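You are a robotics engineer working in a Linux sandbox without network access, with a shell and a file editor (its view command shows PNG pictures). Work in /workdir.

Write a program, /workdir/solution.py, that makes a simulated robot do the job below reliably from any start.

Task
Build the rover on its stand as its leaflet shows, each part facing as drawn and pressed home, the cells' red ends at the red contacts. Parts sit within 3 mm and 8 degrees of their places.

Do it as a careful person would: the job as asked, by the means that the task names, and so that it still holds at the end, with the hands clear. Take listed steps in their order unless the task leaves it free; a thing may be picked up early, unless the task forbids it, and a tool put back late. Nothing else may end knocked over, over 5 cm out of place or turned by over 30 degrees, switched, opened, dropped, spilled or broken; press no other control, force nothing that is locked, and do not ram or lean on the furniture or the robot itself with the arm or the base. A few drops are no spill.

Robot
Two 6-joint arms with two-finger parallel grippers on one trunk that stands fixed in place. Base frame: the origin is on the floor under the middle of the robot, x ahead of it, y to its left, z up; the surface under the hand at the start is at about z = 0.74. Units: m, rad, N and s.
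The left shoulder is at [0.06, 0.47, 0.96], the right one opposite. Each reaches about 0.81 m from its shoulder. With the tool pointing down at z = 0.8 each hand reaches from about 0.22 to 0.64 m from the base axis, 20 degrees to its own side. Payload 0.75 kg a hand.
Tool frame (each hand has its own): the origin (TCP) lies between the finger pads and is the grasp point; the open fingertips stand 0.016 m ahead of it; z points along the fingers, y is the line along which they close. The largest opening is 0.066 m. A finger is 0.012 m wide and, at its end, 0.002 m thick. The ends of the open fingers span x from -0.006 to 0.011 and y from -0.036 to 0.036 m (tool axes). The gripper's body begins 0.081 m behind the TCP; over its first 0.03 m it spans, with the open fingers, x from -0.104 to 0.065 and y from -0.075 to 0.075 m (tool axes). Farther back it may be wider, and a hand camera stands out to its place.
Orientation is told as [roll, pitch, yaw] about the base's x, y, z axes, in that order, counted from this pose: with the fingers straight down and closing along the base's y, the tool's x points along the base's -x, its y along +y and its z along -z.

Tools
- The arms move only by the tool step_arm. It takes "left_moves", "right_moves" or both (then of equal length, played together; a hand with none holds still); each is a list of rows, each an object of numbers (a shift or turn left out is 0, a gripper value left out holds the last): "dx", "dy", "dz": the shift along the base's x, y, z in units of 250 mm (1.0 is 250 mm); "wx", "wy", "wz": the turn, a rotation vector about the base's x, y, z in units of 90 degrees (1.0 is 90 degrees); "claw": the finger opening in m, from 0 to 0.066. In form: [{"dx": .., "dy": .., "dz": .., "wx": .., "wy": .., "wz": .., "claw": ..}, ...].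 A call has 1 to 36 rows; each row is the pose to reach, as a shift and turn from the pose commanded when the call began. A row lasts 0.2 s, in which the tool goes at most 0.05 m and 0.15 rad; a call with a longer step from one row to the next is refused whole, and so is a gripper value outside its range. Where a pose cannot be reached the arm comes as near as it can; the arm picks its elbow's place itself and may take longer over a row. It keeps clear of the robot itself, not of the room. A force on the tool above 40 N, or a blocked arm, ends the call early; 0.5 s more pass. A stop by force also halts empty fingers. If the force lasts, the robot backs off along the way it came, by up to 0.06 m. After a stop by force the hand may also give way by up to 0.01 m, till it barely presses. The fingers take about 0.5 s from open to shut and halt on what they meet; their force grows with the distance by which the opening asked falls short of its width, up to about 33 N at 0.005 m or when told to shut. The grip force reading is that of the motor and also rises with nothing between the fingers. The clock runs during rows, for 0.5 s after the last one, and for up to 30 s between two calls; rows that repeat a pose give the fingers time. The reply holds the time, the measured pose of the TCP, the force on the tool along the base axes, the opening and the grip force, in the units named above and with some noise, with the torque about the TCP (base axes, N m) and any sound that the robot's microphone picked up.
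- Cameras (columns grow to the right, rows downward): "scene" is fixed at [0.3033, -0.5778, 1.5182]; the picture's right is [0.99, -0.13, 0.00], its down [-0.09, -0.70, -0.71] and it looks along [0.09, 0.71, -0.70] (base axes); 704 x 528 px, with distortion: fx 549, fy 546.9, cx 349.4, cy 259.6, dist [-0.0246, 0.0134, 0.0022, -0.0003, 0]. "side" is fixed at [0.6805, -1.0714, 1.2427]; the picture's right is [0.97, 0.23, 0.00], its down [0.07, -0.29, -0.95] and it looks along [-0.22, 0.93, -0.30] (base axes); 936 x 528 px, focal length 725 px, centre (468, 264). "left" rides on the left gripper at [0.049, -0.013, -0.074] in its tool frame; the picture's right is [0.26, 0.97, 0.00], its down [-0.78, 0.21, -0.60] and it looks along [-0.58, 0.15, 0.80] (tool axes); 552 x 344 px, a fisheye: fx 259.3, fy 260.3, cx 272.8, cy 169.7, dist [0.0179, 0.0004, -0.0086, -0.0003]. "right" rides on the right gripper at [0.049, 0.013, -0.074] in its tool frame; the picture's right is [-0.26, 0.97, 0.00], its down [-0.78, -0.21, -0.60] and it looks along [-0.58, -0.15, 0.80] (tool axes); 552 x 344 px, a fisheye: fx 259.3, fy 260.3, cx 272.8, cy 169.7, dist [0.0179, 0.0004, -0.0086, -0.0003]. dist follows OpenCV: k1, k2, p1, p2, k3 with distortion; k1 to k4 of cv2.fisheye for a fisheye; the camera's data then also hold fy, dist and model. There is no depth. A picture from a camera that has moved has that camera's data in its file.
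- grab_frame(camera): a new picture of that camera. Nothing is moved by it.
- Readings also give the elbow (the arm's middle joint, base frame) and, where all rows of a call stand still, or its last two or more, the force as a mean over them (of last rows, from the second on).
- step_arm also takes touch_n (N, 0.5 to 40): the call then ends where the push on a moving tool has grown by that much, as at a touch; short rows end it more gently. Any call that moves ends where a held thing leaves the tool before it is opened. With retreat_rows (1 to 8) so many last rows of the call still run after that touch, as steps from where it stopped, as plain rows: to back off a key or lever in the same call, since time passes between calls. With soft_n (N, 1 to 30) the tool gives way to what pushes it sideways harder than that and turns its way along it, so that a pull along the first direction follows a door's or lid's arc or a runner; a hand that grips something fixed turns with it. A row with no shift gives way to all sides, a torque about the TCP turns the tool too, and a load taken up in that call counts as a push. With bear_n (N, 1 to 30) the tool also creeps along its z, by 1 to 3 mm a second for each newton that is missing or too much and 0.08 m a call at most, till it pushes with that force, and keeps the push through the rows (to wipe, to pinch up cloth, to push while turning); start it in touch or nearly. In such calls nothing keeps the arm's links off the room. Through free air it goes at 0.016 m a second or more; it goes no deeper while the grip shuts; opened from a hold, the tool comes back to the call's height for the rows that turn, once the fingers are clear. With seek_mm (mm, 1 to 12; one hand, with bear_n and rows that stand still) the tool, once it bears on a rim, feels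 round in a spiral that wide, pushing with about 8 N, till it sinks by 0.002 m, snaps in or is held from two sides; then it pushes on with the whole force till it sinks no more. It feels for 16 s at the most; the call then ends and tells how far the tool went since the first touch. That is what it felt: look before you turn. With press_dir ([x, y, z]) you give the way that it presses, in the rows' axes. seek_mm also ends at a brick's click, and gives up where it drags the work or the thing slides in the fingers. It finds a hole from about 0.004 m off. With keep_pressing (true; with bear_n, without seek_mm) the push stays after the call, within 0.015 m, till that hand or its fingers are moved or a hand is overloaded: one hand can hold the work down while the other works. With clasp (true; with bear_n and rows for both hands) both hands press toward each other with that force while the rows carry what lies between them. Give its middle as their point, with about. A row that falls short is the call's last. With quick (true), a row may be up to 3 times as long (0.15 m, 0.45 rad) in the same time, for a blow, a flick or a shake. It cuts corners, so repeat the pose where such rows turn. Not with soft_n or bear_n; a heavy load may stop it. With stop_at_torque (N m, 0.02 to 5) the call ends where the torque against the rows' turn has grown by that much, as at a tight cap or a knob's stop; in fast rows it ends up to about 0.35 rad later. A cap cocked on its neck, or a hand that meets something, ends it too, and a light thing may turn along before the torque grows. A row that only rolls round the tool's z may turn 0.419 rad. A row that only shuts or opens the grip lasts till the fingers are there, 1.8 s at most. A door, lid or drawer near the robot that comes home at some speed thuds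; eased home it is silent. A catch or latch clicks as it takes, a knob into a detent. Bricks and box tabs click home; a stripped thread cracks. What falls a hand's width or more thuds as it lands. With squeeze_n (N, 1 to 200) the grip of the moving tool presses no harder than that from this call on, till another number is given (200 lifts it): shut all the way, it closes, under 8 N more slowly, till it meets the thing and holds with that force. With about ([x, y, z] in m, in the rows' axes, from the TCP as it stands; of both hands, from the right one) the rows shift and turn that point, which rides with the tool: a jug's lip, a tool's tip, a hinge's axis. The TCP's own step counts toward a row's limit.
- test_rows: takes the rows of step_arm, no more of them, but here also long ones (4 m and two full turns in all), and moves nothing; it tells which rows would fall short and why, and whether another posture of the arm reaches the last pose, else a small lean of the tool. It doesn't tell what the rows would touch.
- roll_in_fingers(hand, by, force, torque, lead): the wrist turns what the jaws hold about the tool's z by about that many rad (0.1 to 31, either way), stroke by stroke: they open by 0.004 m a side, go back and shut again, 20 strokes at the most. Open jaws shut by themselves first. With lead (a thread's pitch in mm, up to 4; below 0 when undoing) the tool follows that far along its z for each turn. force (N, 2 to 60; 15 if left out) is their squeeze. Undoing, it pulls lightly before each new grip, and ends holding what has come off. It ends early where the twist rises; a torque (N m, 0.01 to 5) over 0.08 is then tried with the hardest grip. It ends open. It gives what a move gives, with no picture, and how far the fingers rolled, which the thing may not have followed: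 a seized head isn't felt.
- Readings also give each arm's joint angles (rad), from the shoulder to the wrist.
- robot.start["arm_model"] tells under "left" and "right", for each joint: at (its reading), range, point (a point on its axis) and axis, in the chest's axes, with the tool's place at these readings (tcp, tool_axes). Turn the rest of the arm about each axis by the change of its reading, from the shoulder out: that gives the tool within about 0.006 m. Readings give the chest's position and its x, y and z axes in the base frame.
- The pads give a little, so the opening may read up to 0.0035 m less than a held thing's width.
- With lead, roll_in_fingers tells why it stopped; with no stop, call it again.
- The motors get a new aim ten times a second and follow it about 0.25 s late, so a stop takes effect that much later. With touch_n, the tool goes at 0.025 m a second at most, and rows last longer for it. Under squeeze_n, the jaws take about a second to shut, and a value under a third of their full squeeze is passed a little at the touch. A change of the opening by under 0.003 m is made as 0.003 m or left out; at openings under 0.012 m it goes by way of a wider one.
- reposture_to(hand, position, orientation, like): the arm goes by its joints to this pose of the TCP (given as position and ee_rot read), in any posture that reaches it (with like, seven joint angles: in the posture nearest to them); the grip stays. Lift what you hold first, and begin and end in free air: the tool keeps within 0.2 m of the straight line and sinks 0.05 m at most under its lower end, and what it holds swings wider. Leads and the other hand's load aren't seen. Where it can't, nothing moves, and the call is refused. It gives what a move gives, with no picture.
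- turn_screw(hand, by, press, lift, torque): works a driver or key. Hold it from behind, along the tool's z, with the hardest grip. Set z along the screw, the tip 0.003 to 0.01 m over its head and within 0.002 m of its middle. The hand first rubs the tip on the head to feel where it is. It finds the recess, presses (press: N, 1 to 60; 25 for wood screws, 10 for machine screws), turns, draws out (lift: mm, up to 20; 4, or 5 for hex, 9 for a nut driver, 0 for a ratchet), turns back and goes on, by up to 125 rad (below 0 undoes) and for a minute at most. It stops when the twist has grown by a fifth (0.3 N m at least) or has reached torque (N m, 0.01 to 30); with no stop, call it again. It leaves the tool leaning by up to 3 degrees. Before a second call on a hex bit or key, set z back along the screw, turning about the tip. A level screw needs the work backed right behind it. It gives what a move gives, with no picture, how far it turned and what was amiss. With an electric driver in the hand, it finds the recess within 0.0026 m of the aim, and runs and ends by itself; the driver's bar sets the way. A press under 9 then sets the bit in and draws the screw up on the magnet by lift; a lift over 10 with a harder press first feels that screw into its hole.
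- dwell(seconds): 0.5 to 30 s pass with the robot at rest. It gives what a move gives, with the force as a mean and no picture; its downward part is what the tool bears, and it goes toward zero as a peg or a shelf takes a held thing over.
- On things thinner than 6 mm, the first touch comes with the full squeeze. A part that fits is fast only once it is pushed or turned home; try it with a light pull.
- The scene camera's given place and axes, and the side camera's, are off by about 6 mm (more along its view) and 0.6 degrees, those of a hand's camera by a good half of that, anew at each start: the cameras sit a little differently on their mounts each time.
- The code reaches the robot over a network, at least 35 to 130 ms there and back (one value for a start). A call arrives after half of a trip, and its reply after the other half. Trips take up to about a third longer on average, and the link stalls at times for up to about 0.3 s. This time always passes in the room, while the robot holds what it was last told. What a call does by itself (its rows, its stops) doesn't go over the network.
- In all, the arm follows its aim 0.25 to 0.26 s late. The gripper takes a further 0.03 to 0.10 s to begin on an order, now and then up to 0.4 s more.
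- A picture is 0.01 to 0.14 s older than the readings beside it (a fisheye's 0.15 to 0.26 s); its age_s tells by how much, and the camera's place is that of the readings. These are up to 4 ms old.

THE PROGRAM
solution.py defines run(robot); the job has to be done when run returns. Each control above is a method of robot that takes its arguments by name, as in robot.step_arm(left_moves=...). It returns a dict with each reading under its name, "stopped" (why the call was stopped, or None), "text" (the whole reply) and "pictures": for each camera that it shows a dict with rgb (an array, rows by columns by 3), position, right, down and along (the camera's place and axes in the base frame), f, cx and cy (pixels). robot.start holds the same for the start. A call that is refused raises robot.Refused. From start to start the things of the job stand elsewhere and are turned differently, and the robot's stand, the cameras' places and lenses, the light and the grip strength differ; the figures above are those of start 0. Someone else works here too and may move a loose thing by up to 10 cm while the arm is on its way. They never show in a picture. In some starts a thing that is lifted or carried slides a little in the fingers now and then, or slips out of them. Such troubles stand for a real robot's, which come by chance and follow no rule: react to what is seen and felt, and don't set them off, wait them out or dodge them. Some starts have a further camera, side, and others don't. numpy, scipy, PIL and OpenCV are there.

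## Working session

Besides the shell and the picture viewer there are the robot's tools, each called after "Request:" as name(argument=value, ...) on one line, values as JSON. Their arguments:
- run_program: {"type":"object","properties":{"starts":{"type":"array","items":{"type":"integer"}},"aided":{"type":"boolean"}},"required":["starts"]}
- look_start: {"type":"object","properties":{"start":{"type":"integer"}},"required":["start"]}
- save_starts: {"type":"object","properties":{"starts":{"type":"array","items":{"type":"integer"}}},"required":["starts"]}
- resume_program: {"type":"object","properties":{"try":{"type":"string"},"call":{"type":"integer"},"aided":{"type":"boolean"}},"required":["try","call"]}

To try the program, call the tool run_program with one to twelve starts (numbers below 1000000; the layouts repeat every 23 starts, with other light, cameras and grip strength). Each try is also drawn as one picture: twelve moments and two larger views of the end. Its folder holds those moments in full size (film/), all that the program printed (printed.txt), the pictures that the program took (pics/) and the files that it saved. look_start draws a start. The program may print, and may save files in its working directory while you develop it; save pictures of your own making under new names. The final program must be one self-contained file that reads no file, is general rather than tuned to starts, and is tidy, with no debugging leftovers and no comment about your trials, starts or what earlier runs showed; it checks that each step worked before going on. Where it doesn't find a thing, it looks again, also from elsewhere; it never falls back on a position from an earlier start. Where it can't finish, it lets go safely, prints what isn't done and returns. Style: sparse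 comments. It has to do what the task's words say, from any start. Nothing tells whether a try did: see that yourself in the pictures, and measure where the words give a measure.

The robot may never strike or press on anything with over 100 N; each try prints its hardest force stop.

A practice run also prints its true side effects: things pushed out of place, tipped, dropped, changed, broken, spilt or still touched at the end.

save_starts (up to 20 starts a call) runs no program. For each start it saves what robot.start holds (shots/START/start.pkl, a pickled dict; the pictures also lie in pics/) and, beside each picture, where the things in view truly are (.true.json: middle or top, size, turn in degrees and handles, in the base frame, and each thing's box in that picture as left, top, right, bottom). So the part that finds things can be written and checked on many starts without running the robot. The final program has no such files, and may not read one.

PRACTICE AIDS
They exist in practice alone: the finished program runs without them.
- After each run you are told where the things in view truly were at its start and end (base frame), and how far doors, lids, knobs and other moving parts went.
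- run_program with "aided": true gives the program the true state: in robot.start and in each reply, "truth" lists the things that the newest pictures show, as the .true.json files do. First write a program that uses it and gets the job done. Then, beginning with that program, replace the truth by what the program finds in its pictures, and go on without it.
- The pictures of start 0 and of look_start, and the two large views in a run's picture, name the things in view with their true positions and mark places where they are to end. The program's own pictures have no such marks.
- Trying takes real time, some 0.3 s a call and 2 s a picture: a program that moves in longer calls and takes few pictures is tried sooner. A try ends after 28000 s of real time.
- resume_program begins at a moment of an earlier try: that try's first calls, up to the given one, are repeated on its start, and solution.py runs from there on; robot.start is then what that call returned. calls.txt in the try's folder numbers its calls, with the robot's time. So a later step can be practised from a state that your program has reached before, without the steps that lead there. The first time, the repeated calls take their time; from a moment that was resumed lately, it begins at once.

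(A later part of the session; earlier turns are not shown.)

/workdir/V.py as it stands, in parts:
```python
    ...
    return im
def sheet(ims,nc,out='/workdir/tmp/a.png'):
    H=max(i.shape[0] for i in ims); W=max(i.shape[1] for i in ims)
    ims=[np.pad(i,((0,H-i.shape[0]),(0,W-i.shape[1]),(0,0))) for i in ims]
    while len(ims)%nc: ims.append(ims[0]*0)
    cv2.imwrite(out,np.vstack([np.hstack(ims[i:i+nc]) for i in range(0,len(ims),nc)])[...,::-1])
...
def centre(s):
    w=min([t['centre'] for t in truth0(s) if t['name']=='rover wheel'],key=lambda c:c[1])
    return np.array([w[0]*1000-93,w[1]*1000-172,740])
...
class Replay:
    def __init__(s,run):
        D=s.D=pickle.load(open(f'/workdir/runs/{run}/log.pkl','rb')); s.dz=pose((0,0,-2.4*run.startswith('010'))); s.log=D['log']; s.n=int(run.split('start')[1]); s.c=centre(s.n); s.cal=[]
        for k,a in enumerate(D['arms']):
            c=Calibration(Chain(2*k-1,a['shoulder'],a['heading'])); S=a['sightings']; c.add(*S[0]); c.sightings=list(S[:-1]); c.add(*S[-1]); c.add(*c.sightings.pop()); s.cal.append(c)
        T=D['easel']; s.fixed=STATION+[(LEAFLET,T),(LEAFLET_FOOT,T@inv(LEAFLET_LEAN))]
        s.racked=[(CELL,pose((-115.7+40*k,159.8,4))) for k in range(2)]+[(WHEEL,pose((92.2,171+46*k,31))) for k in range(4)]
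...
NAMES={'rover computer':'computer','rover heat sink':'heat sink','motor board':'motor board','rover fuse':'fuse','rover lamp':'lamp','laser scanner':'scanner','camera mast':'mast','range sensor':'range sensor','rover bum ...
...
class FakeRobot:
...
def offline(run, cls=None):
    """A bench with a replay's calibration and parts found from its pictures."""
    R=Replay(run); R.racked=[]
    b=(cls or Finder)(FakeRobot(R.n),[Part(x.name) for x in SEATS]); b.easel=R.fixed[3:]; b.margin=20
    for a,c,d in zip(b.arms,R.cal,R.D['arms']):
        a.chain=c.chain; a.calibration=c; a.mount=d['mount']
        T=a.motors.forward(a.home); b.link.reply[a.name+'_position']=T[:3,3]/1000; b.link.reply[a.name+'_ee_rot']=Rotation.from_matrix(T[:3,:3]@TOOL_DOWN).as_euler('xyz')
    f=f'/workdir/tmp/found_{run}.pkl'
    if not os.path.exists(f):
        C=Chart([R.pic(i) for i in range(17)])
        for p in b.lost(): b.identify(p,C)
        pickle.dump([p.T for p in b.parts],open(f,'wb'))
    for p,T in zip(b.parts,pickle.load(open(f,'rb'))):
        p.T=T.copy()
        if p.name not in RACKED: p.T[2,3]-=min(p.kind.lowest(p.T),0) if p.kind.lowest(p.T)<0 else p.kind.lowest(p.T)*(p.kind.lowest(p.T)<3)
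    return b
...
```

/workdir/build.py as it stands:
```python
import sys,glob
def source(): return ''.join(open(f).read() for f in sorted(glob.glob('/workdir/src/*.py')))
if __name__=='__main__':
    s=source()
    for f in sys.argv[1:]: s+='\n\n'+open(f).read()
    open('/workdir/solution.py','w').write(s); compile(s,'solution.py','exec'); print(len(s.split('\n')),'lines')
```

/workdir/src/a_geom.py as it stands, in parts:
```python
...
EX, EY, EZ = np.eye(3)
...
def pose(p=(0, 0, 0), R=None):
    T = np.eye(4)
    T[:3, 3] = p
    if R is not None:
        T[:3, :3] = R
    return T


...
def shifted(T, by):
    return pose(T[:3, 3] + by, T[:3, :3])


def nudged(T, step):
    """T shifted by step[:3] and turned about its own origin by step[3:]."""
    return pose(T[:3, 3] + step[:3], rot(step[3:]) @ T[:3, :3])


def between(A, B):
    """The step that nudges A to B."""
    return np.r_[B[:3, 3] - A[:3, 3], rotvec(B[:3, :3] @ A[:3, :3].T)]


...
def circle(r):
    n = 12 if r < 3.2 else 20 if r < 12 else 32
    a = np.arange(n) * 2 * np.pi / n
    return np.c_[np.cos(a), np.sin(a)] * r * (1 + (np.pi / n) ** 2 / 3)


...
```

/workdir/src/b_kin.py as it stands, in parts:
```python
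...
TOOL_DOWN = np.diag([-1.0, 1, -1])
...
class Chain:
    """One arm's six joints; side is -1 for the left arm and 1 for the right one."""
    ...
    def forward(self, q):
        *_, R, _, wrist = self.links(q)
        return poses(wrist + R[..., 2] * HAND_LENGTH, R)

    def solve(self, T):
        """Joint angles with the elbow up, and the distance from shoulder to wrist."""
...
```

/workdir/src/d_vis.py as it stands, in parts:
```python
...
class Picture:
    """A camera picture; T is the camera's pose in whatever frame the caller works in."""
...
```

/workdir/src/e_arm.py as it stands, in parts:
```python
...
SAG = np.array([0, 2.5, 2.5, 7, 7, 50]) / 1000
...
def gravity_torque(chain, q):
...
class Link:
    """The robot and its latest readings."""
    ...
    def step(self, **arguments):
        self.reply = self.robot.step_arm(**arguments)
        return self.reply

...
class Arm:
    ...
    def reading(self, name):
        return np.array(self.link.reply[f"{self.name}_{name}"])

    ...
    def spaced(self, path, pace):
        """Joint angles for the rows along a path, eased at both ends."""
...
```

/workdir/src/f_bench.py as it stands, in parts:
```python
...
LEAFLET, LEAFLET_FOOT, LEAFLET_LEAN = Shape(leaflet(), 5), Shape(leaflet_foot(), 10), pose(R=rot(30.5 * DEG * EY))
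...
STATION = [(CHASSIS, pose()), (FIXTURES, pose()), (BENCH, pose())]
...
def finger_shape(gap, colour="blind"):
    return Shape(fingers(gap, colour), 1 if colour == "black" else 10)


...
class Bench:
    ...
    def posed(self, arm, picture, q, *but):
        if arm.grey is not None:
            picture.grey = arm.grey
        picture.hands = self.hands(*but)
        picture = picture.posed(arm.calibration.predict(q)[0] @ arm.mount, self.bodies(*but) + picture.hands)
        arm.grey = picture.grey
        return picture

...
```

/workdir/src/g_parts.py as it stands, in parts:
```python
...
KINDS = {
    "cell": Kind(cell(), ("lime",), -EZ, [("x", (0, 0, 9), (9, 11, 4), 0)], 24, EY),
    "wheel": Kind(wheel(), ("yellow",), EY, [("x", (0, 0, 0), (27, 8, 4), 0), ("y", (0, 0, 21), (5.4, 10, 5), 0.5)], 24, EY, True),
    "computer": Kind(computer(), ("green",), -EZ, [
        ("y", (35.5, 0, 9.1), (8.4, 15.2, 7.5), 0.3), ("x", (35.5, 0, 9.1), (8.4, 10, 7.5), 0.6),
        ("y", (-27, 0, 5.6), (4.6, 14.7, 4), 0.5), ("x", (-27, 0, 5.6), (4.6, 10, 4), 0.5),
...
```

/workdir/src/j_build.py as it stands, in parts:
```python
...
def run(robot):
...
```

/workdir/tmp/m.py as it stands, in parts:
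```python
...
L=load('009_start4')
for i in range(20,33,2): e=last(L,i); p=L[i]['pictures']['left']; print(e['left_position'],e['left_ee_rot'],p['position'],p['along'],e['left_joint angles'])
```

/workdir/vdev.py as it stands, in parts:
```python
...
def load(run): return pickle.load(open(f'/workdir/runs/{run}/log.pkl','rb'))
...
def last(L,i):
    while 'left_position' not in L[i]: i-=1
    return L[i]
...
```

```bash
cd /workdir; cat >> V.py <<'EOF'
class Log:
    def __init__(s,run):
        D=s.D=pickle.load(open(f'/workdir/runs/{run}/log.pkl','rb')); s.n=int(run.split('start')[1]); s.c=centre(s.n); s.calls,s.pics,s.matches=D['calls'],D['pics'],D['matches']
    def pic(s,i,but=()):
        e=s.pics[i]; p=Picture(dict(e['data'],rgb=cv2.imdecode(e['jpg'],1))); k={'left':0,'right':1}.get(e['cam'])
        p.hands=[(finger_shape(round(g) or -2),t) for g,t in zip(e['gap'],e['tool'])]
        bodies=STATION+list(zip((LEAFLET,LEAFLET_FOOT),e['easel']))+p.hands
        for n,T,h,grip,seated in e['parts']:
            if n in but and not seated: continue
            if h: bodies.append((KINDS[n].shape,e['tool'][h=='right']@grip))
            elif T is not None: bodies.append((KINDS[n].shape,T))
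        return p.posed(e['scene'] if k is None else e['tool'][k]@e['mount'][k],bodies)
def motors(side): return Chain(side,(60,-470*side,960))
def reply_pose(r,h): return pose(np.array(r[h+'_position'])*1000,Rotation.from_euler('xyz',r[h+'_ee_rot']).as_matrix()@TOOL_DOWN)
ROW=np.array([250,250,250,np.pi/2,np.pi/2,np.pi/2])
def row_step(w): return np.array([w.get(a,0) for a in ('dx','dy','dz','wx','wy','wz')])*ROW
EOF
cat > tmp/c1.py <<'EOF'
exec(open('/workdir/V.py').read())
np.set_printoptions(precision=1,linewidth=200)
L=Log(sys.argv[1]); h=sys.argv[2]; lo,hi=int(sys.argv[3]),int(sys.argv[4])
link=Link(FakeRobot(L.n)); arm=Arm(link,h); M=arm.motors
q=arm.q; C=M.forward(q-SAG*gravity_torque(M,q)); qa0=M.solve(C)[0]; q0=q
for i,(k,r) in enumerate(L.calls,1):
    if r is None: continue
    link.reply=r
    if h+'_moves' not in k: continue
    C=nudged(C,row_step(k[h+'_moves'][-1])); q=arm.q
    reset=r['stopped'] or 'out of reach' in r['text'] or 'bear_n' in k
    qa=M.solve(C)[0]
    if lo<=i<=hi: print(i,len(k[h+'_moves']),'daim',(qa-qa0)*1e3,'dq',(q-q0)*1e3,'lag',(qa+SAG*gravity_torque(M,q)-q)*1e3,'R' if reset else '')
    if reset: C=M.forward(q-SAG*gravity_torque(M,q)); qa=M.solve(C)[0]
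    qa0,q0=qa,q
EOF
export OMP_NUM_THREADS=1; python tmp/c1.py 011_start13 left 1 66
```

```text
1 8 daim [-725.5 -393.8  507.9   -2.2 -127.7 -723. ] dq [-716.2 -393.6  501.2   -4.  -116.9 -716.6] lag [ -9.3  -6.    6.6   1.2 -10.5  -6.4] 
4 12 daim [ 643.7  847.2 -713.8  622.7 -404.9  724.8] dq [ 635.8  845.1 -703.3  617.7 -405.8  720.3] lag [-1.4  8.3 -3.8  4.7 -9.1  1.8] 
6 10 daim [  512.7   146.1  -219.2 -1061.9   217.3   364.8] dq [  514.7   143.7  -217.8 -1047.    208.6   365.4] lag [-3.3 12.2 -5.3 -6.1 -1.  -3.4] 
8 21 daim [-609.7  282.4 -430.6 1114.7  163.3 1244. ] dq [-617.6  274.6 -407.3 1105.4  152.1 1230.2] lag [  4.6  22.2 -28.9  -1.8   9.2   8.7] 
10 8 daim [ 333.6 -107.6   17.5 -570.8   74.8 -113.6] dq [ 333.4  -85.4   22.6 -562.2   56.9 -105.4] lag [  4.8  -0.6 -34.   -7.7  27.2   3.3] 
12 14 daim [ -870.7 -1171.2  1333.9  -111.1   -35.   -668.5] dq [ -874.3 -1178.3  1287.8  -111.3    -3.5  -675.9] lag [ 8.4 -9.1 12.1 -6.8 -4.2 10.6] 
22 10 daim [ 478.3  346.5  199.9  931.5 -674.2 -986.8] dq [ 479.1  341.4  203.3  926.5 -672.2 -985.3] lag [ 7.6 -0.2  7.4 -4.1 -6.1 12.5] 
24 8 daim [-678.2  241.9 -318.3 -252.3  635.1  358.8] dq [-673.5  241.5 -297.2 -252.6  624.2  351.4] lag [  2.9   2.9 -14.4  -4.2   2.8  16.3] 
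26 9 daim [  483.7   489.6 -1095.7  -639.4    30.5  1124. ] dq [  480.6   483.9 -1092.8  -631.7    26.6  1124.7] lag [  5.9  16.8 -15.1  -9.3   8.8  16.6] 
28 8 daim [ 572.5  213.  -213.2 -536.2 -109.5  578.2] dq [ 574.1  198.8 -183.1 -530.1 -124.8  593.5] lag [  4.3  32.7 -45.1 -13.3  24.2   4.1] 
30 9 daim [ 347.2 -131.7   99.8  387.4  -65.  -281.4] dq [ 350.6  -96.6   82.8  374.4  -60.1 -280.3] lag [  0.9  -3.  -27.9  -1.8  19.8   1.6] 
32 17 daim [-1208.1 -1157.5  1317.9   117.4   192.1  -791.3] dq [-1223.5 -1168.9  1288.6   120.1   200.1  -810.5] lag [16.3 -7.5  1.1 -4.8 11.  18.7] 
41 11 daim [ 794.4  840.7 -315.9  -66.4 -564.8  279.6] dq [ 805.5  842.1 -310.2  -66.6 -555.3  287.6] lag [ 5.3  1.3 -6.6 -4.7  1.3 11. ] 
43 11 daim [-292.3  350.5 -494.8  485.5  626.2  477.5] dq [-285.7  340.9 -486.5  476.2  613.8  480.4] lag [ -1.3  14.3 -15.1   2.5  11.2   3.9] 
45 7 daim [ 234.  -276.5  404.3 -426.4 -518.     5.2] dq [ 226.4 -250.1  390.9 -414.6 -513.6    6.4] lag [  6.3 -14.7  -1.8  -7.6   8.4   6.3] 
47 2 daim [  9.   57.2  10.5 -10.8 -49.3  16.3] dq [ 10.1  31.4   9.6  -6.3 -42.9  13. ] lag [  5.2  11.2  -1.  -12.2   2.    9.6] 
48 2 daim [-3.   8.4  0.1 -4.5 -6.8  3.2] dq [  1.1   4.3   4.9  -8.6 -12.5   7.6] lag [ 1.1 15.3 -5.9 -8.1  7.7  5.2] 
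49 4 daim [ -1.2  29.6  -6.    4.8 -28.3  -4.5] dq [ -1.4  32.9   0.3   0.7 -27.5  -3.3] lag [  1.3  12.1 -12.4  -4.    6.9   4.1] 
50 2 daim [-0.6 -0.  -7.8  4.4 13.5 -2.2] dq [  0.4   4.6 -14.    0.4  15.8   0.2] lag [ 0.3  7.6 -6.1 -0.   4.5  1.7] 
51 2 daim [ -0.2 -18.   16.2   3.9 -13.6  -1.6] dq [ -0.   -1.    8.9   5.3 -15.4  -2.7] lag [ 0.1 -9.4  1.1 -1.5  6.4  2.8] 
52 2 daim [-0.2 -6.7  3.4 -3.9  6.   3.9] dq [-2.5 -1.   5.8  3.4  4.7 -4.5] lag [  2.4 -15.2  -1.3  -8.9   7.6  11.1] 
53 3 daim [0. 0. 0. 0. 0. 0.] dq [-2.9 -3.8  0.7 -2.9 -7.  -1.3] lag [  5.4 -11.4  -2.   -6.   14.7  12.5] 
54 5 daim [  0.1 -67.5 -15.6  -4.9  71.9   3.2] dq [  2.7 -61.2  -3.5  -3.7  71.5   3.9] lag [  2.8 -17.9 -13.8  -7.1  15.   11.9] 
56 13 daim [  178.7   433.6 -1017.2  -245.6   380.4   218.6] dq [  180.9   404.9 -1011.5  -246.    390.4   231.6] lag [  0.5  16.7 -17.1  -5.5   5.9   1.1] 
58 4 daim [ -6.3  28.3  38.6   6.  -48.8  19.7] dq [ -5.6  22.8  33.2   5.  -54.1  13.1] lag [ -0.2  22.3 -11.7  -4.6  11.1   7.7] 
60 2 daim [ -3.2  16.2 -17.2   8.3  17.7 -13.4] dq [ -0.3  18.5 -10.8   2.   13.1  -3.4] lag [ -3.1  20.  -18.2   1.7  15.6  -2.4] 
61 2 daim [-0.6 -0.  -5.9  3.5  4.6 -6.5] dq [-1.7 -0.2 -1.8  7.7  6.9 -7.4] lag [ -1.9  20.2 -22.3  -2.6  13.3  -1.6] 
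62 2 daim [  3.6  -0.1   0.   -6.2 -10.5   5.8] dq [ 0.1  0.4 -0.9  0.3 -8.7 -1.1] lag [  1.6  19.7 -21.3  -9.1  11.6   5.4] 
63 2 daim [ 1.6  0.  -0.  -6.6  6.6  3.7] dq [-0.6 -1.   1.5 -5.1  3.1  3.5] lag [  3.8  20.8 -22.9 -10.5  15.1   5.6] 
64 2 daim [ 2.1 -0.   0.  -1.3 -7.1  0.3] dq [  4.6   6.9 -12.9  -5.3   5.1   1.9] lag [ 1.4 13.9 -9.9 -6.5  3.   4.1] 
65 2 daim [ -3.5 -18.6  15.1   5.7  -8.9  -4.9] dq [ 0.4 -2.8  7.8 -0.3 -8.3  2.4] lag [-2.5 -2.  -2.7 -0.5  2.4 -3.3] 
66 9 daim [ -3.4  31.6  28.4   3.5 -41.    7.3] dq [ -5.6  11.6  27.1   5.1 -40.2   2.7] lag [-0.4 18.  -1.5 -2.1  1.5  1.4] 
```

```bash
cd /workdir; cat > t_joint.py <<'EOF'
import pickle
def run(robot):
    link = Link(robot); arm = Arm(link, "left"); M = arm.motors; LOG = []
    S = dict(qa=arm.q - SAG * gravity_torque(M, arm.q))
    def go(qs, tag, **k):
        r = link.step(**arm.rows(M.forward(S["qa"]), [M.forward(q) for q in qs], None), **k); S["qa"] = np.array(qs[-1])
        LOG.append((tag, r["t"], S["qa"].copy(), arm.q, arm.reading("joint angles"), arm.reading("ft_force"), r["stopped"]))
    def dwell(s, tag):
        r = link.reply = robot.dwell(seconds=s); LOG.append((tag, r["t"], S["qa"].copy(), arm.q, arm.reading("joint angles"), arm.reading("ft_force"), r["stopped"]))
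    for P in (pose((470, 100, 900), TOOL_DOWN),):
        q = M.solve(P)[0]
        go(arm.spaced([S["qa"], q], 0.8), "to")
        for _ in range(5): dwell(0.5, "dwell")
        for _ in range(6): go([S["qa"]], "stay")
        for j in (1, 2, 0, 4, 3):
            n = 14 if j < 3 else 8
            for d in [3] * n + [-3] * n: go([S["qa"] + np.eye(6)[j] * d / 1000], "step%d" % j)
        for rows in (1, 4, 12):
            for d in (1, -1) * 3:
                a = S["qa"]; go([a + np.array([10, 40, -30, 10, 20, 10]) * d / 1000 * k / rows for k in range(1, rows + 1)], "ramp%d" % rows)
                dwell(1.0, " d")
        for d in (1, -1) * 3:
            a = S["qa"] + np.array([10, 40, -30, 10, 20, 10]) * d / 1000
            go([a + np.array([4, 18, 12, 6, 6, 6]) / 1000 * (-1) ** k * (1 - k / 8) for k in range(9)], "ring")
        for d in [-1] * 20 + [1] * 20:
            go([M.solve(shifted(M.forward(S["qa"]), d * EZ))[0]], "z")
    pickle.dump(LOG, open("log.pkl", "wb"))
EOF
python build.py t_joint.py
```

```text
2092 lines
```

Request:
run_program(starts=[13])

```text
start 13: the program ran to its end; ended at 211 s after 210 calls; force stops 0; side effects: none; picture: runs/012_start13/film.png
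truly, at the start (base frame, m): rover wheel middle [0.555, 0.339, 0.771], turned 0.0 degrees; rover wheel middle [0.555, 0.293, 0.771], turned 0.0 degrees; rover wheel middle [0.555, 0.247, 0.771], turned 0.0 degrees; rover wheel middle [0.555, 0.201, 0.771], turned 0.0 degrees; rover cell middle [0.347, 0.19, 0.753], turned -90.0 degrees; rover cell middle [0.387, 0.19, 0.753], turned -90.0 degrees; rover computer middle [0.552, 0.418, 0.748], turned -154.0 degrees; rover heat sink middle [0.458, 0.236, 0.748], turned 124.0 degrees; motor board middle [0.438, -0.308, 0.749], turned 177.0 degrees; rover fuse middle [0.31, 0.03, 0.743], turned 148.0 degrees; rover lamp middle [0.663, -0.207, 0.752], turned -27.0 degrees; rover lamp middle [0.487, -0.328, 0.752], turned -123.0 degrees; laser scanner middle [0.331, -0.309, 0.758], turned 1.0 degrees; camera mast middle [0.633, 0.057, 0.749], turned -101.0 degrees; range sensor middle [0.589, -0.218, 0.75], turned 16.0 degrees; rover bumper middle [0.519, -0.092, 0.746], turned -76.0 degrees
truly, at the end (base frame, m): rover wheel middle [0.555, 0.339, 0.771], turned 0.0 degrees; rover wheel middle [0.555, 0.293, 0.771], turned 0.0 degrees; rover wheel middle [0.555, 0.247, 0.771], turned 0.0 degrees; rover wheel middle [0.555, 0.201, 0.771], turned 0.0 degrees; rover cell middle [0.347, 0.19, 0.753], turned -90.0 degrees; rover cell middle [0.387, 0.19, 0.753], turned -90.0 degrees; rover computer middle [0.552, 0.418, 0.748], turned -154.0 degrees; rover heat sink middle [0.458, 0.236, 0.748], turned 124.0 degrees; motor board middle [0.438, -0.308, 0.749], turned 177.0 degrees; rover fuse middle [0.31, 0.03, 0.743], turned 148.0 degrees; rover lamp middle [0.663, -0.207, 0.752], turned -27.0 degrees; rover lamp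 middle [0.487, -0.328, 0.752], turned -123.0 degrees; laser scanner middle [0.331, -0.309, 0.758], turned 1.0 degrees; camera mast middle [0.633, 0.057, 0.749], turned -101.0 degrees; range sensor middle [0.589, -0.218, 0.75], turned 16.0 degrees; rover bumper middle [0.519, -0.092, 0.746], turned -76.0 degrees
```

```bash
cd /workdir; python -c "import matplotlib; print(matplotlib.__version__)"; cat > tmp/c2.py <<'EOF'
exec(open('/workdir/V.py').read())
L=pickle.load(open(sys.argv[1],'rb')); M=motors(-1)
def plot(series,W=1500,H=150,marks=()):
    ims=[]
    for name,ys in series:
        im=np.full((H,W,3),255,np.uint8); lo=min(np.min(y) for y in ys); hi=max(np.max(y) for y in ys)+1e-6
        Y=lambda v:int(H-8-(v-lo)/(hi-lo)*(H-16))
        st=5 if hi-lo<60 else 10
        for g in np.arange(np.ceil(lo/st)*st,hi,st): cv2.line(im,(0,Y(g)),(W,Y(g)),(150,150,150) if g==0 else (225,225,225),1); cv2.putText(im,'%d'%g,(W-25,Y(g)+3),0,.3,(0,0,0),1)
        n=len(ys[0]); X=lambda i:int(10+i*(W-45)/n)
        for i,t in marks: cv2.line(im,(X(i),0),(X(i),H),(200,200,255),1); cv2.putText(im,t,(X(i),H-2),0,.35,(0,0,150),1)
        for y,c in zip(ys,((220,0,0),(0,0,220),(0,150,0))):
            for i in range(n):
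                cv2.circle(im,(X(i),Y(y[i])),2,c,-1)
                if i: cv2.line(im,(X(i-1),Y(y[i-1])),(X(i),Y(y[i])),c,1,cv2.LINE_AA)
        cv2.putText(im,name,(3,12),0,.45,(0,0,0),1); ims.append(im)
    cv2.imwrite('/workdir/tmp/a.png',np.vstack(ims)[...,::-1])
qa=np.array([e[2]+SAG*gravity_torque(M,e[3]) for e in L]); q=np.array([e[3] for e in L]); q0=q[0]
marks=[(i,e[0]) for i,e in enumerate(L) if e[0]!=' d' and (i==0 or e[0] not in (L[i-1][0],L[i-2][0]))]
plot([('q%d'%j,[(qa[:,j]-q0[j])*1e3,(q[:,j]-q0[j])*1e3]) for j in range(6)],marks=marks,H=190)
EOF
python tmp/c2.py runs/012_start13/log.pkl
```

```text
Traceback (most recent call last):
  File "<string>", line 1, in <module>
    import matplotlib; print(matplotlib.__version__)
    ^^^^^^^^^^^^^^^^^
ModuleNotFoundError: No module named 'matplotlib'
```

View /workdir/tmp/a.png

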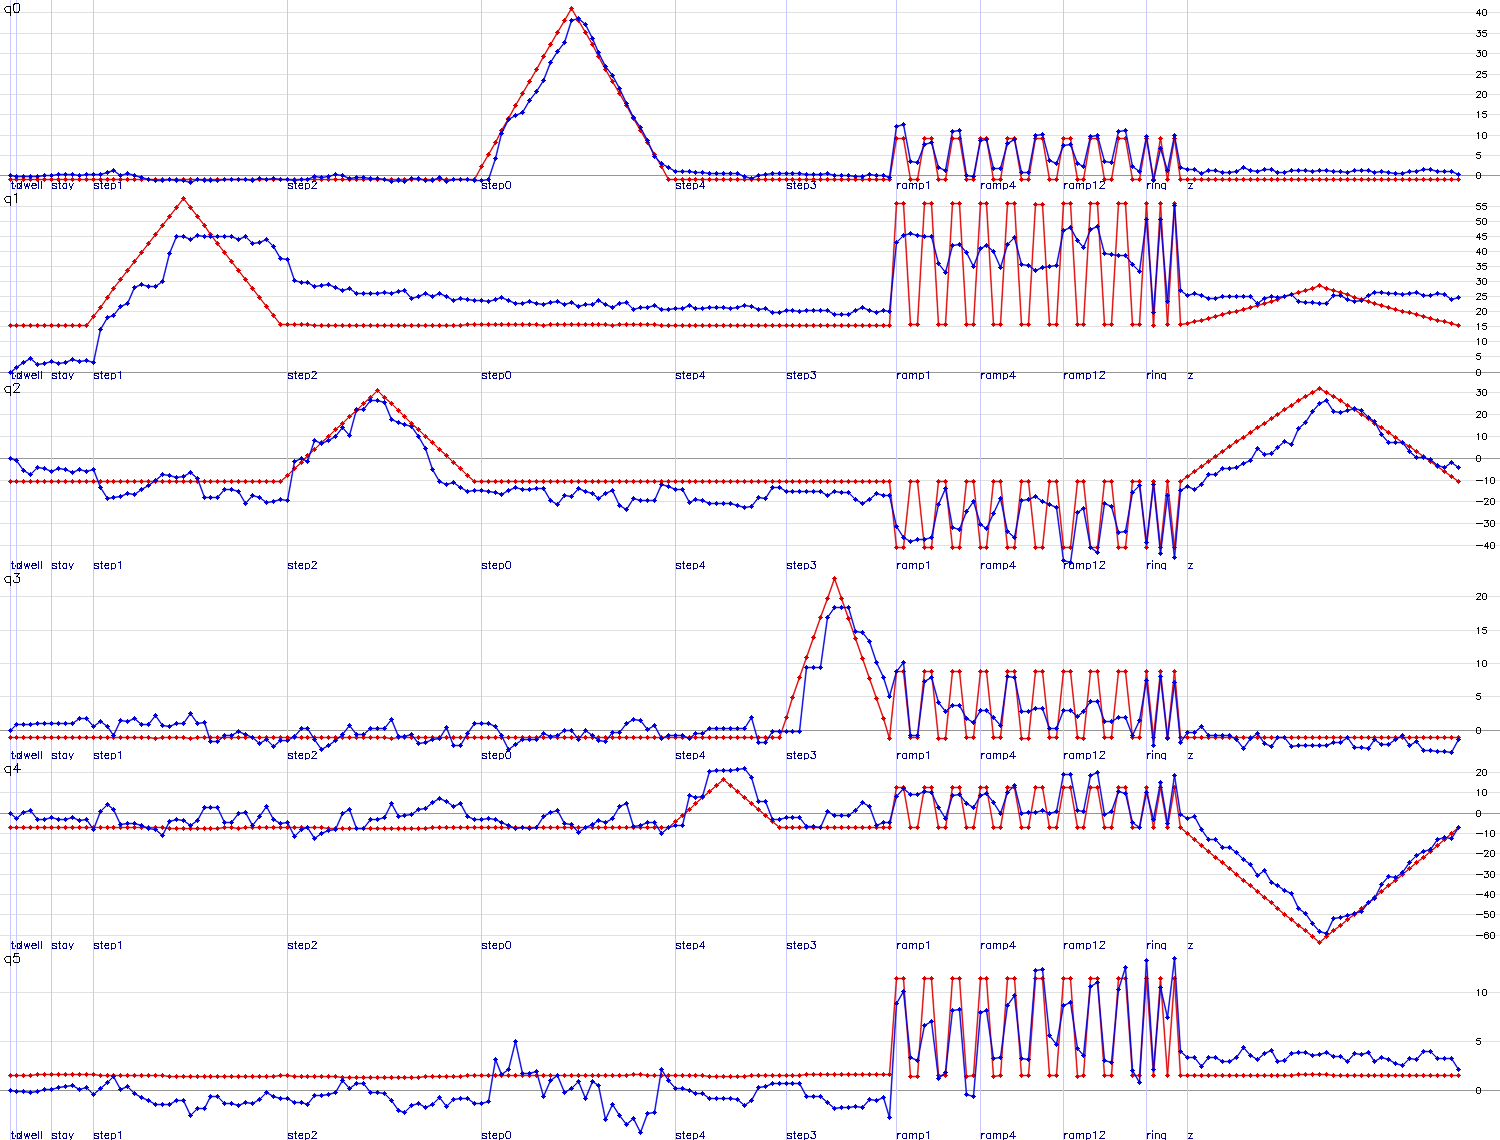

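```bash
cd /workdir; cat >> tmp/c2.py <<'EOF'
if len(sys.argv)>2:
    T0=M.forward(q0); A=np.array([between(T0,M.forward(x)) for x in qa]); B=np.array([between(T0,M.forward(x)) for x in q]); k=[1,1,1,1e3,1e3,1e3]
    plot([('xyzabc'[j],[A[:,j]*k[j],B[:,j]*k[j]]) for j in range(6)],marks=marks,H=190)
    print(np.array([e[5] for e in L[:12]])); print(np.array([e[4]-e[3] for e in L[:12]])*1e3)
EOF
python tmp/c2.py runs/012_start13/log.pkl c
```

```text
[[-3.5  3.2 -0.6]
 [-4.   3.  -1.2]
 [-3.4  2.2 -0.3]
 [-3.1  1.6  0.5]
 [-2.5  2.5  0.8]
 [-2.9  2.8  0.7]
 [-2.7  3.   0.3]
 [-2.7  1.9 -0.8]
 [-2.   2.2  0.6]
 [-2.2  2.   0.8]
 [-2.7  2.5 -0.3]
 [-2.1  1.9  0.5]]Traceback (most recent call last):
  File "/workdir/tmp/c2.py", line 24, in <module>
    print(np.array([e[5] for e in L[:12]])); print(np.array([e[4]-e[3] for e in L[:12]])*1e3)
                                                             ~~~~^~~~~
ValueError: operands could not be broadcast together with shapes (7,) (6,) 
```

View /workdir/tmp/a.png

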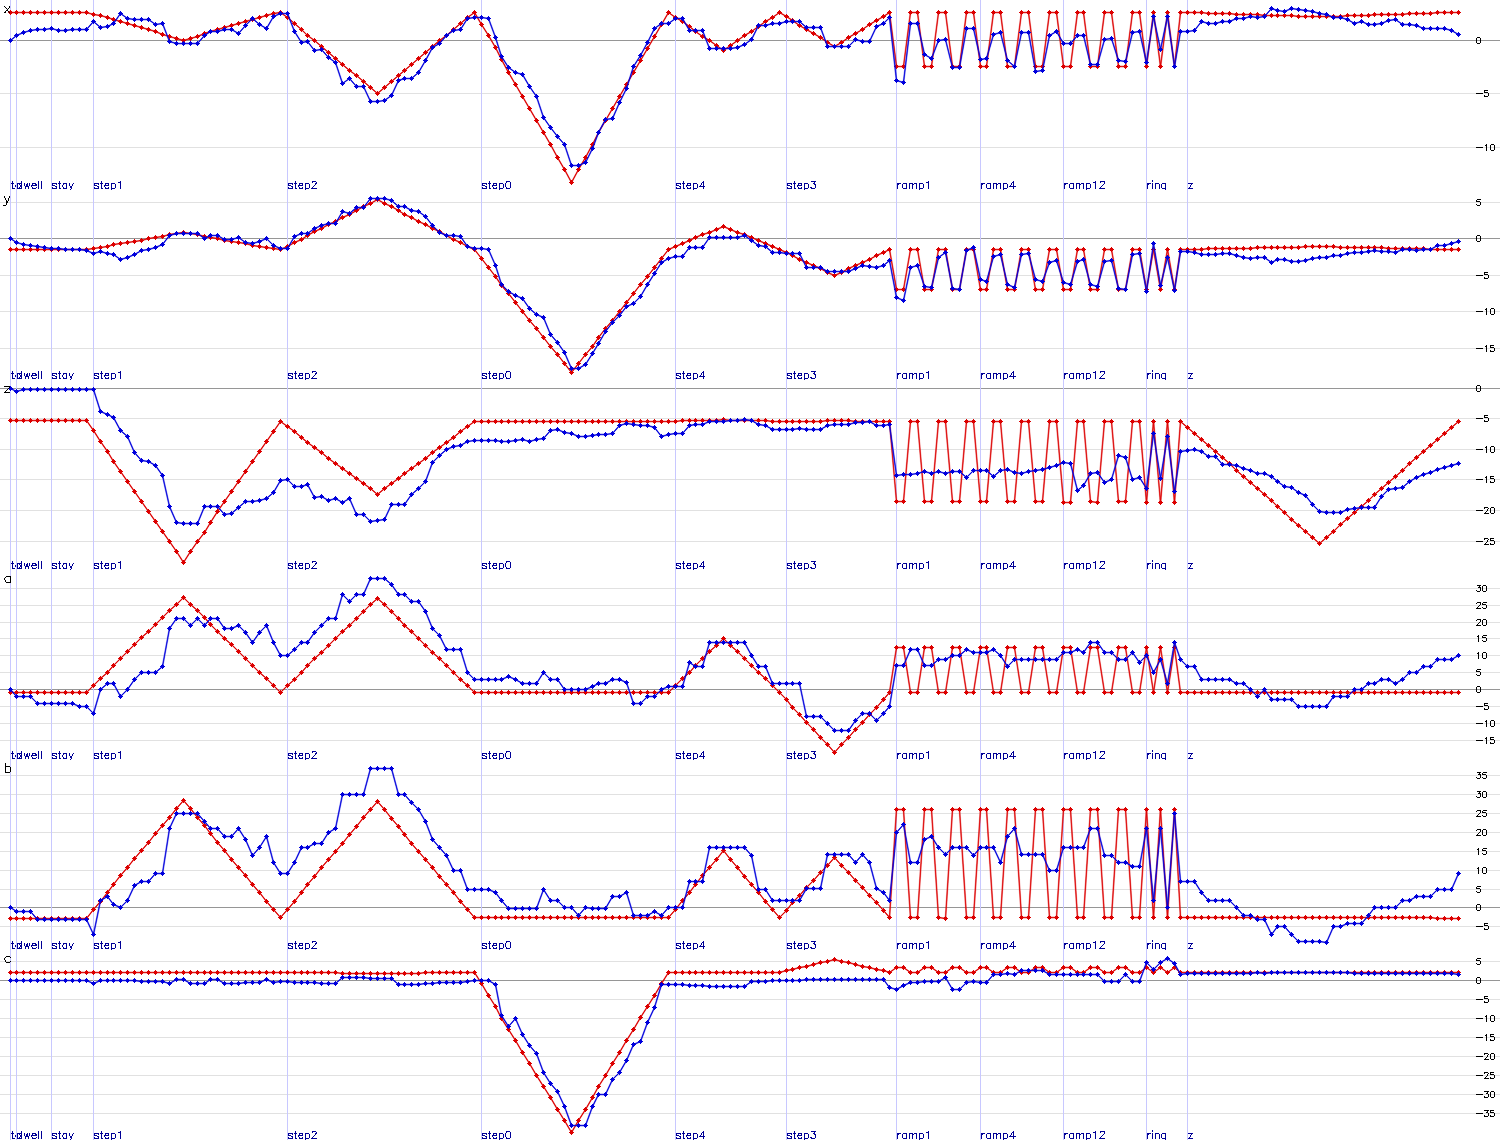

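```bash
cd /workdir; cat > tmp/c3.py <<'EOF'
sys_argv=__import__('sys').argv
exec(open('/workdir/tmp/c2.py').read().split("plot([('q%d'")[0])
J=np.array([e[4] for e in L]); print(J[:3],q[:3])
J=np.delete(J,2,1); sg=np.sign([np.corrcoef(J[:,j],q[:,j])[0,1] for j in range(6)]); print(sg)
J=J*sg; J=J-(J-q).mean(0); print((J-q).std(0)*1e3)
plot([('q%d'%j,[(qa[:,j]-q0[j])*1e3,(q[:,j]-q0[j])*1e3,(J[:,j]-q0[j])*1e3]) for j in range(6)],marks=marks,H=190)
EOF
python tmp/c3.py runs/012_start13/log.pkl
```

```text
[[0.73 0.79 0.   0.91 0.   1.48 0.73]
 [0.73 0.79 0.   0.91 0.   1.48 0.73]
 [0.73 0.79 0.   0.91 0.   1.48 0.73]] [[0.73 0.79 0.91 0.   1.48 0.73]
 [0.73 0.79 0.91 0.   1.47 0.73]
 [0.73 0.79 0.9  0.   1.48 0.73]]
[1. 1. 1. 1. 1. 1.]
[0.75 0.97 1.63 0.74 1.39 0.64]
```

View /workdir/tmp/a.png

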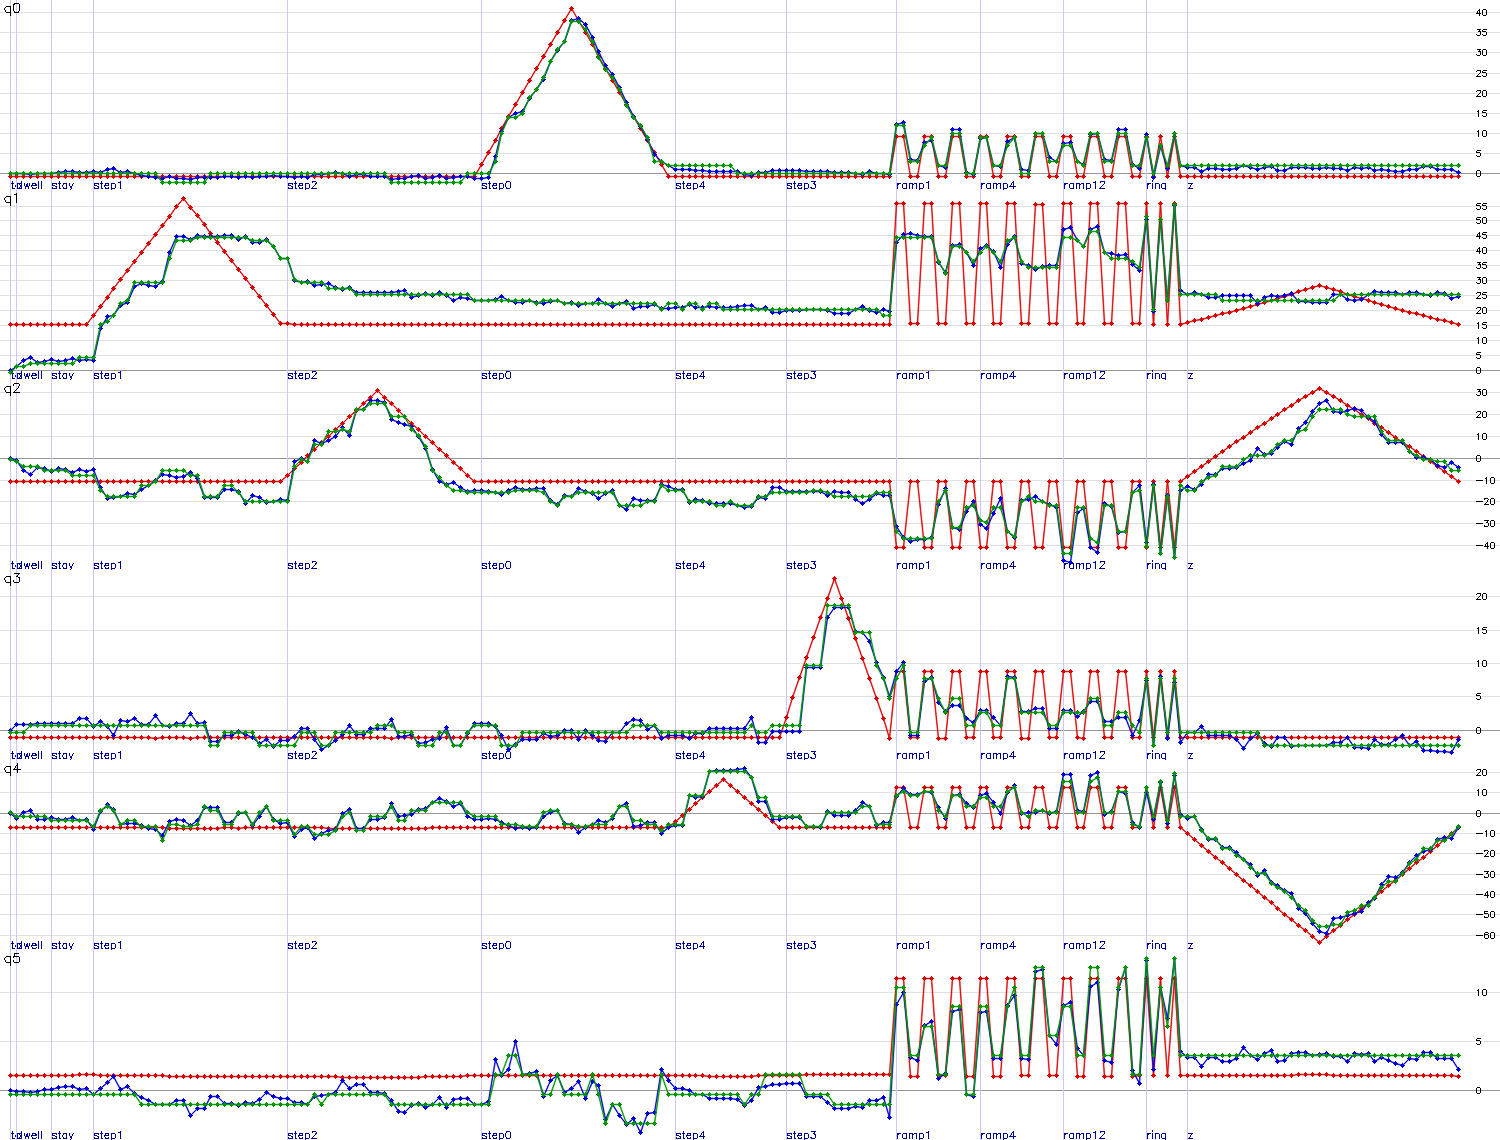

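```bash
cd /workdir; cat > tmp/c4.py <<'EOF'
exec(open('/workdir/V.py').read())
for run in sys.argv[1:]:
    L=Log(run); last={}
    for i,e in enumerate(L.pics):
        for t in e['truth'] or []:
            X=np.array(t['centre'])*1000-L.c
            if abs(X[0])<125 and abs(X[1])<60 and X[2]>55 and not any(n==NAMES.get(t['name']) and h for n,_,h,_,_ in e['parts']):
                key=(t['name'],X[0]>0 if 'cell' in t['name'] else X[1]>0 if 'lamp' in t['name'] else 0)
                v=tuple(X.round())+(t['yaw'],t['tilt'])
                if key not in last or np.abs(np.array(v[:3])-last[key][:3]).max()>0.5: print(run,'p%d'%i,t['name'],X,t['yaw'],t['tilt'],t['foot_top_z'])
                last[key]=v
EOF
python tmp/c4.py 011_start13 011_start0 | cut -c1-110 | head -70
cat > tmp/c5.py <<'EOF'
exec(open('/workdir/V.py').read())
im=np.full((800,1260,3),255,np.uint8)
for run in sys.argv[1:]:
    L=Log(run)
    for k,r in L.calls:
        if not r: continue
        for h,lo,hi in re.findall(r"(left|right) joints allow a turn about the tool's z of: \[([-0-9.]+), ([-0-9.]+)\]",r['text']):
            q=np.delete(r[h+'_joint angles'],2); s=-1 if h=='left' else 1
            ends=sorted(q[5]+s*np.array([float(lo),float(hi)]))
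            y=int(q[4]*350)+20
            cv2.line(im,(int(630+ends[0]*200),y),(int(630+ends[1]*200),y),(150,200,150) if s<0 else (150,150,230),1)
            for e in ends:
                if abs(e)<2.85: cv2.circle(im,(int(630+e*200),y),3,(255,0,0) if s<0 else (0,0,255),-1)
            if 'robot\'s body' in r['text'] and h+'_moves' in k: print(run,h,q,ends,re.findall(r'short by[^)]*',r['text'])[0])
for v in np.arange(0,2.3,.2): cv2.putText(im,'%.1f'%v,(0,int(v*350)+20),0,.4,(0,0,0),1)
for v in range(-3,4): cv2.putText(im,'%d'%v,(630+v*200,12),0,.4,(0,0,0),1)
cv2.imwrite('/workdir/tmp/a.png',im[...,::-1])
EOF
python tmp/c5.py 011_start13 011_start0
```

```text
011_start13 p25 rover cell [24.  1. 65.] -89.0 14 [0.794, 0.816]
011_start13 p33 rover cell [-10.   2.  65.] -90.0 3 [0.795, 0.815]
011_start13 p34 rover cell [-10.   1.  65.] -90.0 4 [0.795, 0.815]
011_start13 p34 rover cell [25.  1. 65.] -90.0 13 [0.794, 0.816]
011_start13 p43 rover cell [-9.  0. 66.] -90.0 4 [0.795, 0.817]
011_start13 p43 rover cell [26.  0. 66.] -90.0 14 [0.794, 0.818]
011_start13 p44 rover cell [-10.   1.  65.] -90.0 4 [0.795, 0.815]
011_start13 p44 rover cell [24.  1. 65.] -91.0 7 [0.795, 0.815]
011_start13 p44 rover fuse [ 64. -28.  70.] -88.0 26 [0.797, 0.823]
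011_start13 p45 rover fuse [ 65. -27.  70.] -88.0 23 [0.797, 0.822]
011_start13 p51 rover cell [-9.  1. 65.] -90.0 4 [0.795, 0.815]
011_start13 p51 rover cell [25.  1. 65.] -91.0 8 [0.795, 0.815]
011_start13 p51 rover fuse [ 65. -26.  69.] -89.0 21 [0.797, 0.822]
011_start13 p52 rover fuse [ 65. -27.  69.] -89.0 21 [0.797, 0.822]
011_start13 p52 rover lamp [-58. -30.  68.] 20.0 0 [0.796, 0.819]
011_start13 p59 rover cell [-9.  2. 66.] -90.0 4 [0.795, 0.817]
011_start13 p59 rover cell [25.  2. 66.] -91.0 8 [0.794, 0.818]
011_start13 p59 rover fuse [ 65. -25.  71.] -89.0 23 [0.799, 0.824]
011_start13 p60 rover cell [-10.   1.  65.] -89.0 4 [0.795, 0.815]
011_start13 p60 rover cell [24.  1. 65.] -90.0 8 [0.795, 0.816]
011_start13 p60 rover fuse [ 65. -26.  69.] -88.0 21 [0.797, 0.822]
011_start13 p60 rover lamp [-58. -31.  67.] 20.0 0 [0.796, 0.819]
011_start13 p60 rover lamp [-59.  31.  68.] 31.0 0 [0.796, 0.82]
011_start13 p61 rover fuse [ 64. -26.  69.] -89.0 21 [0.797, 0.822]
011_start13 p61 rover lamp [-58. -30.  68.] 20.0 0 [0.796, 0.819]
011_start13 p61 rover lamp [-58.  32.  68.] 31.0 0 [0.796, 0.819]
011_start13 p67 rover cell [-9.  1. 65.] -90.0 4 [0.795, 0.815]
011_start13 p67 rover cell [25.  1. 65.] -91.0 8 [0.795, 0.816]
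011_start13 p67 rover fuse [ 65. -27.  69.] -89.0 21 [0.797, 0.822]
011_start13 p67 rover lamp [-57. -30.  67.] 20.0 0 [0.796, 0.819]
011_start13 p67 rover lamp [-57.  32.  68.] 31.0 0 [0.796, 0.82]
011_start13 p68 rover cell [-10.   1.  65.] -90.0 4 [0.795, 0.815]
011_start13 p68 rover cell [24.  1. 65.] -91.0 8 [0.795, 0.816]
011_start13 p68 rover computer [ 8.  1. 89.] -90.0 0 [0.821, 0.838]
011_start13 p68 rover fuse [ 65. -26.  69.] -89.0 21 [0.797, 0.822]
011_start13 p68 rover lamp [-58. -30.  68.] 19.0 0 [0.796, 0.819]
011_start13 p68 rover lamp [-58.  32.  68.] 31.0 0 [0.796, 0.819]
011_start13 p69 rover cell [-9.  1. 65.] -90.0 4 [0.795, 0.815]
011_start13 p69 rover cell [25.  1. 65.] -91.0 9 [0.795, 0.816]
011_start13 p69 rover fuse [ 65. -27.  69.] -89.0 21 [0.797, 0.822]
011_start13 p75 rover computer [ 9.  0. 89.] -90.0 0 [0.821, 0.838]
011_start13 p75 rover lamp [-57. -30.  67.] 20.0 0 [0.796, 0.819]
011_start13 p75 rover lamp [-57.  32.  68.] 31.0 0 [0.796, 0.82]
011_start13 p76 rover computer [ 8.  1. 89.] -90.0 0 [0.821, 0.838]
011_start13 p76 rover heat sink [15.  0. 93.] -89.0 0 [0.825, 0.841]
011_start13 p76 rover lamp [-58. -30.  68.] 20.0 0 [0.796, 0.819]
011_start13 p76 rover lamp [-58.  32.  68.] 31.0 0 [0.796, 0.819]
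011_start13 p77 rover heat sink [14.  1. 93.] -90.0 0 [0.825, 0.841]
011_start13 p77 rover fuse [ 65. -26.  69.] -89.0 21 [0.797, 0.822]
011_start13 p86 rover computer [ 9.  0. 89.] -90.0 0 [0.821, 0.838]
011_start13 p86 rover heat sink [15.  0. 93.] -90.0 0 [0.825, 0.841]
011_start13 p86 rover fuse [ 65. -27.  69.] -89.0 21 [0.797, 0.822]
011_start13 p86 rover lamp [-57. -30.  67.] 20.0 0 [0.795, 0.819]
011_start13 p86 rover lamp [-57.  32.  68.] 31.0 0 [0.796, 0.82]
011_start13 p87 rover cell [-10.   1.  65.] -90.0 4 [0.795, 0.815]
011_start13 p87 rover cell [24.  1. 65.] -91.0 9 [0.795, 0.816]
011_start13 p87 rover computer [ 7.  1. 89.] -90.0 0 [0.821, 0.838]
011_start13 p87 rover heat sink [14.  2. 93.] -90.0 0 [0.825, 0.841]
011_start13 p87 motor board [-63.   9.  72.] -119.0 112 [0.791, 0.834]
011_start13 p87 rover fuse [ 64. -26.  69.] -89.0 21 [0.797, 0.822]
011_start13 p87 rover lamp [-59. -30.  68.] 20.0 0 [0.796, 0.82]
011_start13 p87 rover lamp [-59.  32.  68.] 31.0 0 [0.796, 0.82]
011_start13 p88 rover computer [ 8.  1. 89.] -90.0 0 [0.821, 0.838]
011_start13 p88 rover heat sink [14.  1. 93.] -90.0 0 [0.825, 0.841]
011_start13 p94 rover cell [-3.  3. 79.] -90.0 6 [0.808, 0.831]
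011_start13 p94 rover cell [31.  2. 74.] -90.0 18 [0.8, 0.827]
011_start13 p94 rover computer [ 18.   4. 100.] -90.0 10 [0.824, 0.857]
011_start13 p94 rover heat sink [ 25.   4. 103.] -90.0 10 [0.833, 0.853]
011_start13 p94 motor board [-55.  11.  94.] -115.0 117 [0.811, 0.858]
011_start13 p94 rover fuse [ 71. -25.  73.] -85.0 25 [0.8, 0.826]
011_start13 left [ 1.32  0.92  1.15 -0.59  1.34 -2.63] [np.float64(-2.63), np.float64(-2.2809999999999997)] short by 0.001 m and 0.087 rad
011_start13 right [ 1.4   0.99  1.   -1.21  1.07 -0.63] [np.float64(-0.628), np.float64(3.037)] short by 0.006 m and 0.105 rad
011_start13 right [ 1.1   0.48  2.02 -0.77  1.39 -1.23] [np.float64(-2.974), np.float64(2.96)] short by 0.009 m and 0.105 rad
011_start0 left [ 1.55  0.69  1.64 -1.32  1.23 -0.05] [np.float64(-0.047), np.float64(-0.047)] short by 0.009 m and 0.017 rad
011_start0 left [ 1.27  0.89  1.13 -0.49  1.58 -1.3 ] [np.float64(-3.0490000000000004), np.float64(3.059)] short by 0.002 m and 0.052 rad
011_start0 left [ 1.27  0.89  1.13 -0.51  1.57 -1.34] [np.float64(-2.915), np.float64(-1.169)] short by 0.002 m and 0.122 rad
011_start0 left [ 1.27  0.47  2.12 -1.54  0.56 -2.73] [np.float64(-3.075), np.float64(-2.726)] short by 0.006 m and 0.07 rad
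011_start0 left [ 1.57  1.02  1.2  -2.    1.13  2.57] [np.float64(2.573), np.float64(2.9219999999999997)] short by 0.025 m and 0.035 rad
011_start0 left [ 1.34  0.63  1.63 -1.03  1.33 -0.83] [np.float64(-2.925), np.float64(3.009)] short by 0.01 m and 0.035 rad
011_start0 left [ 1.34  0.64  1.62 -1.03  1.33 -0.83] [np.float64(-2.925), np.float64(3.009)] short by 0.019 m and 0.052 rad
011_start0 left [ 1.34  0.63  1.64 -1.04  1.26 -0.86] [np.float64(-2.953), np.float64(2.981)] short by 0.013 m and 0.105 rad
011_start0 left [ 1.54  0.92  1.12 -0.94  1.63 -1.75] [np.float64(-1.751), np.float64(-1.751)] short by 0.03 m and 0.017 rad
011_start0 left [ 1.54  0.92  1.12 -0.94  1.63 -1.75] [np.float64(-1.751), np.float64(-1.751)] short by 0.014 m and 0.07 rad
011_start0 left [ 1.54  0.91  1.13 -0.94  1.59 -1.8 ] [np.float64(-1.798), np.float64(-1.798)] short by 0.006 m and 0.105 rad
011_start0 left [ 1.54  0.91  1.13 -0.94  1.59 -1.8 ] [np.float64(-1.799), np.float64(-1.799)] short by 0.007 m and 0.07 rad
011_start0 left [ 1.37  0.68  1.52 -0.66  1.31  0.96] [np.float64(0.965), np.float64(3.0589999999999997)] short by 0.002 m and 0.052 rad
011_start0 left [ 1.23  0.86  1.26 -0.37  1.44 -0.87] [np.float64(-0.866), np.float64(2.9739999999999998)] short by 0.004 m and 0.14 rad
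011_start0 left [ 1.24  0.86  1.28 -0.41  1.41 -0.84] [np.float64(-0.836), np.float64(3.004)] short by 0.028 m and 0.157 rad
011_start0 left [ 1.24  0.85  1.28 -0.41  1.41 -0.83] [np.float64(-0.834), np.float64(3.006)] short by 0.009 m and 0.07 rad
011_start0 left [ 1.24  0.85  1.28 -0.41  1.41 -0.83] [np.float64(-0.834), np.float64(3.006)] short by 0.015 m and 0.035 rad
011_start0 left [ 1.37  0.67  1.53 -0.65  1.29  0.95] [np.float64(0.953), np.float64(3.0469999999999997)] short by 0.003 m and 0.087 rad
011_start0 left [ 1.24  0.86  1.28 -0.41  1.42 -0.85] [np.float64(-0.853), np.float64(2.987)] short by 0.002 m and 0.087 radException ignored on flushing sys.stdout:
BrokenPipeError: [Errno 32] Broken pipe
```

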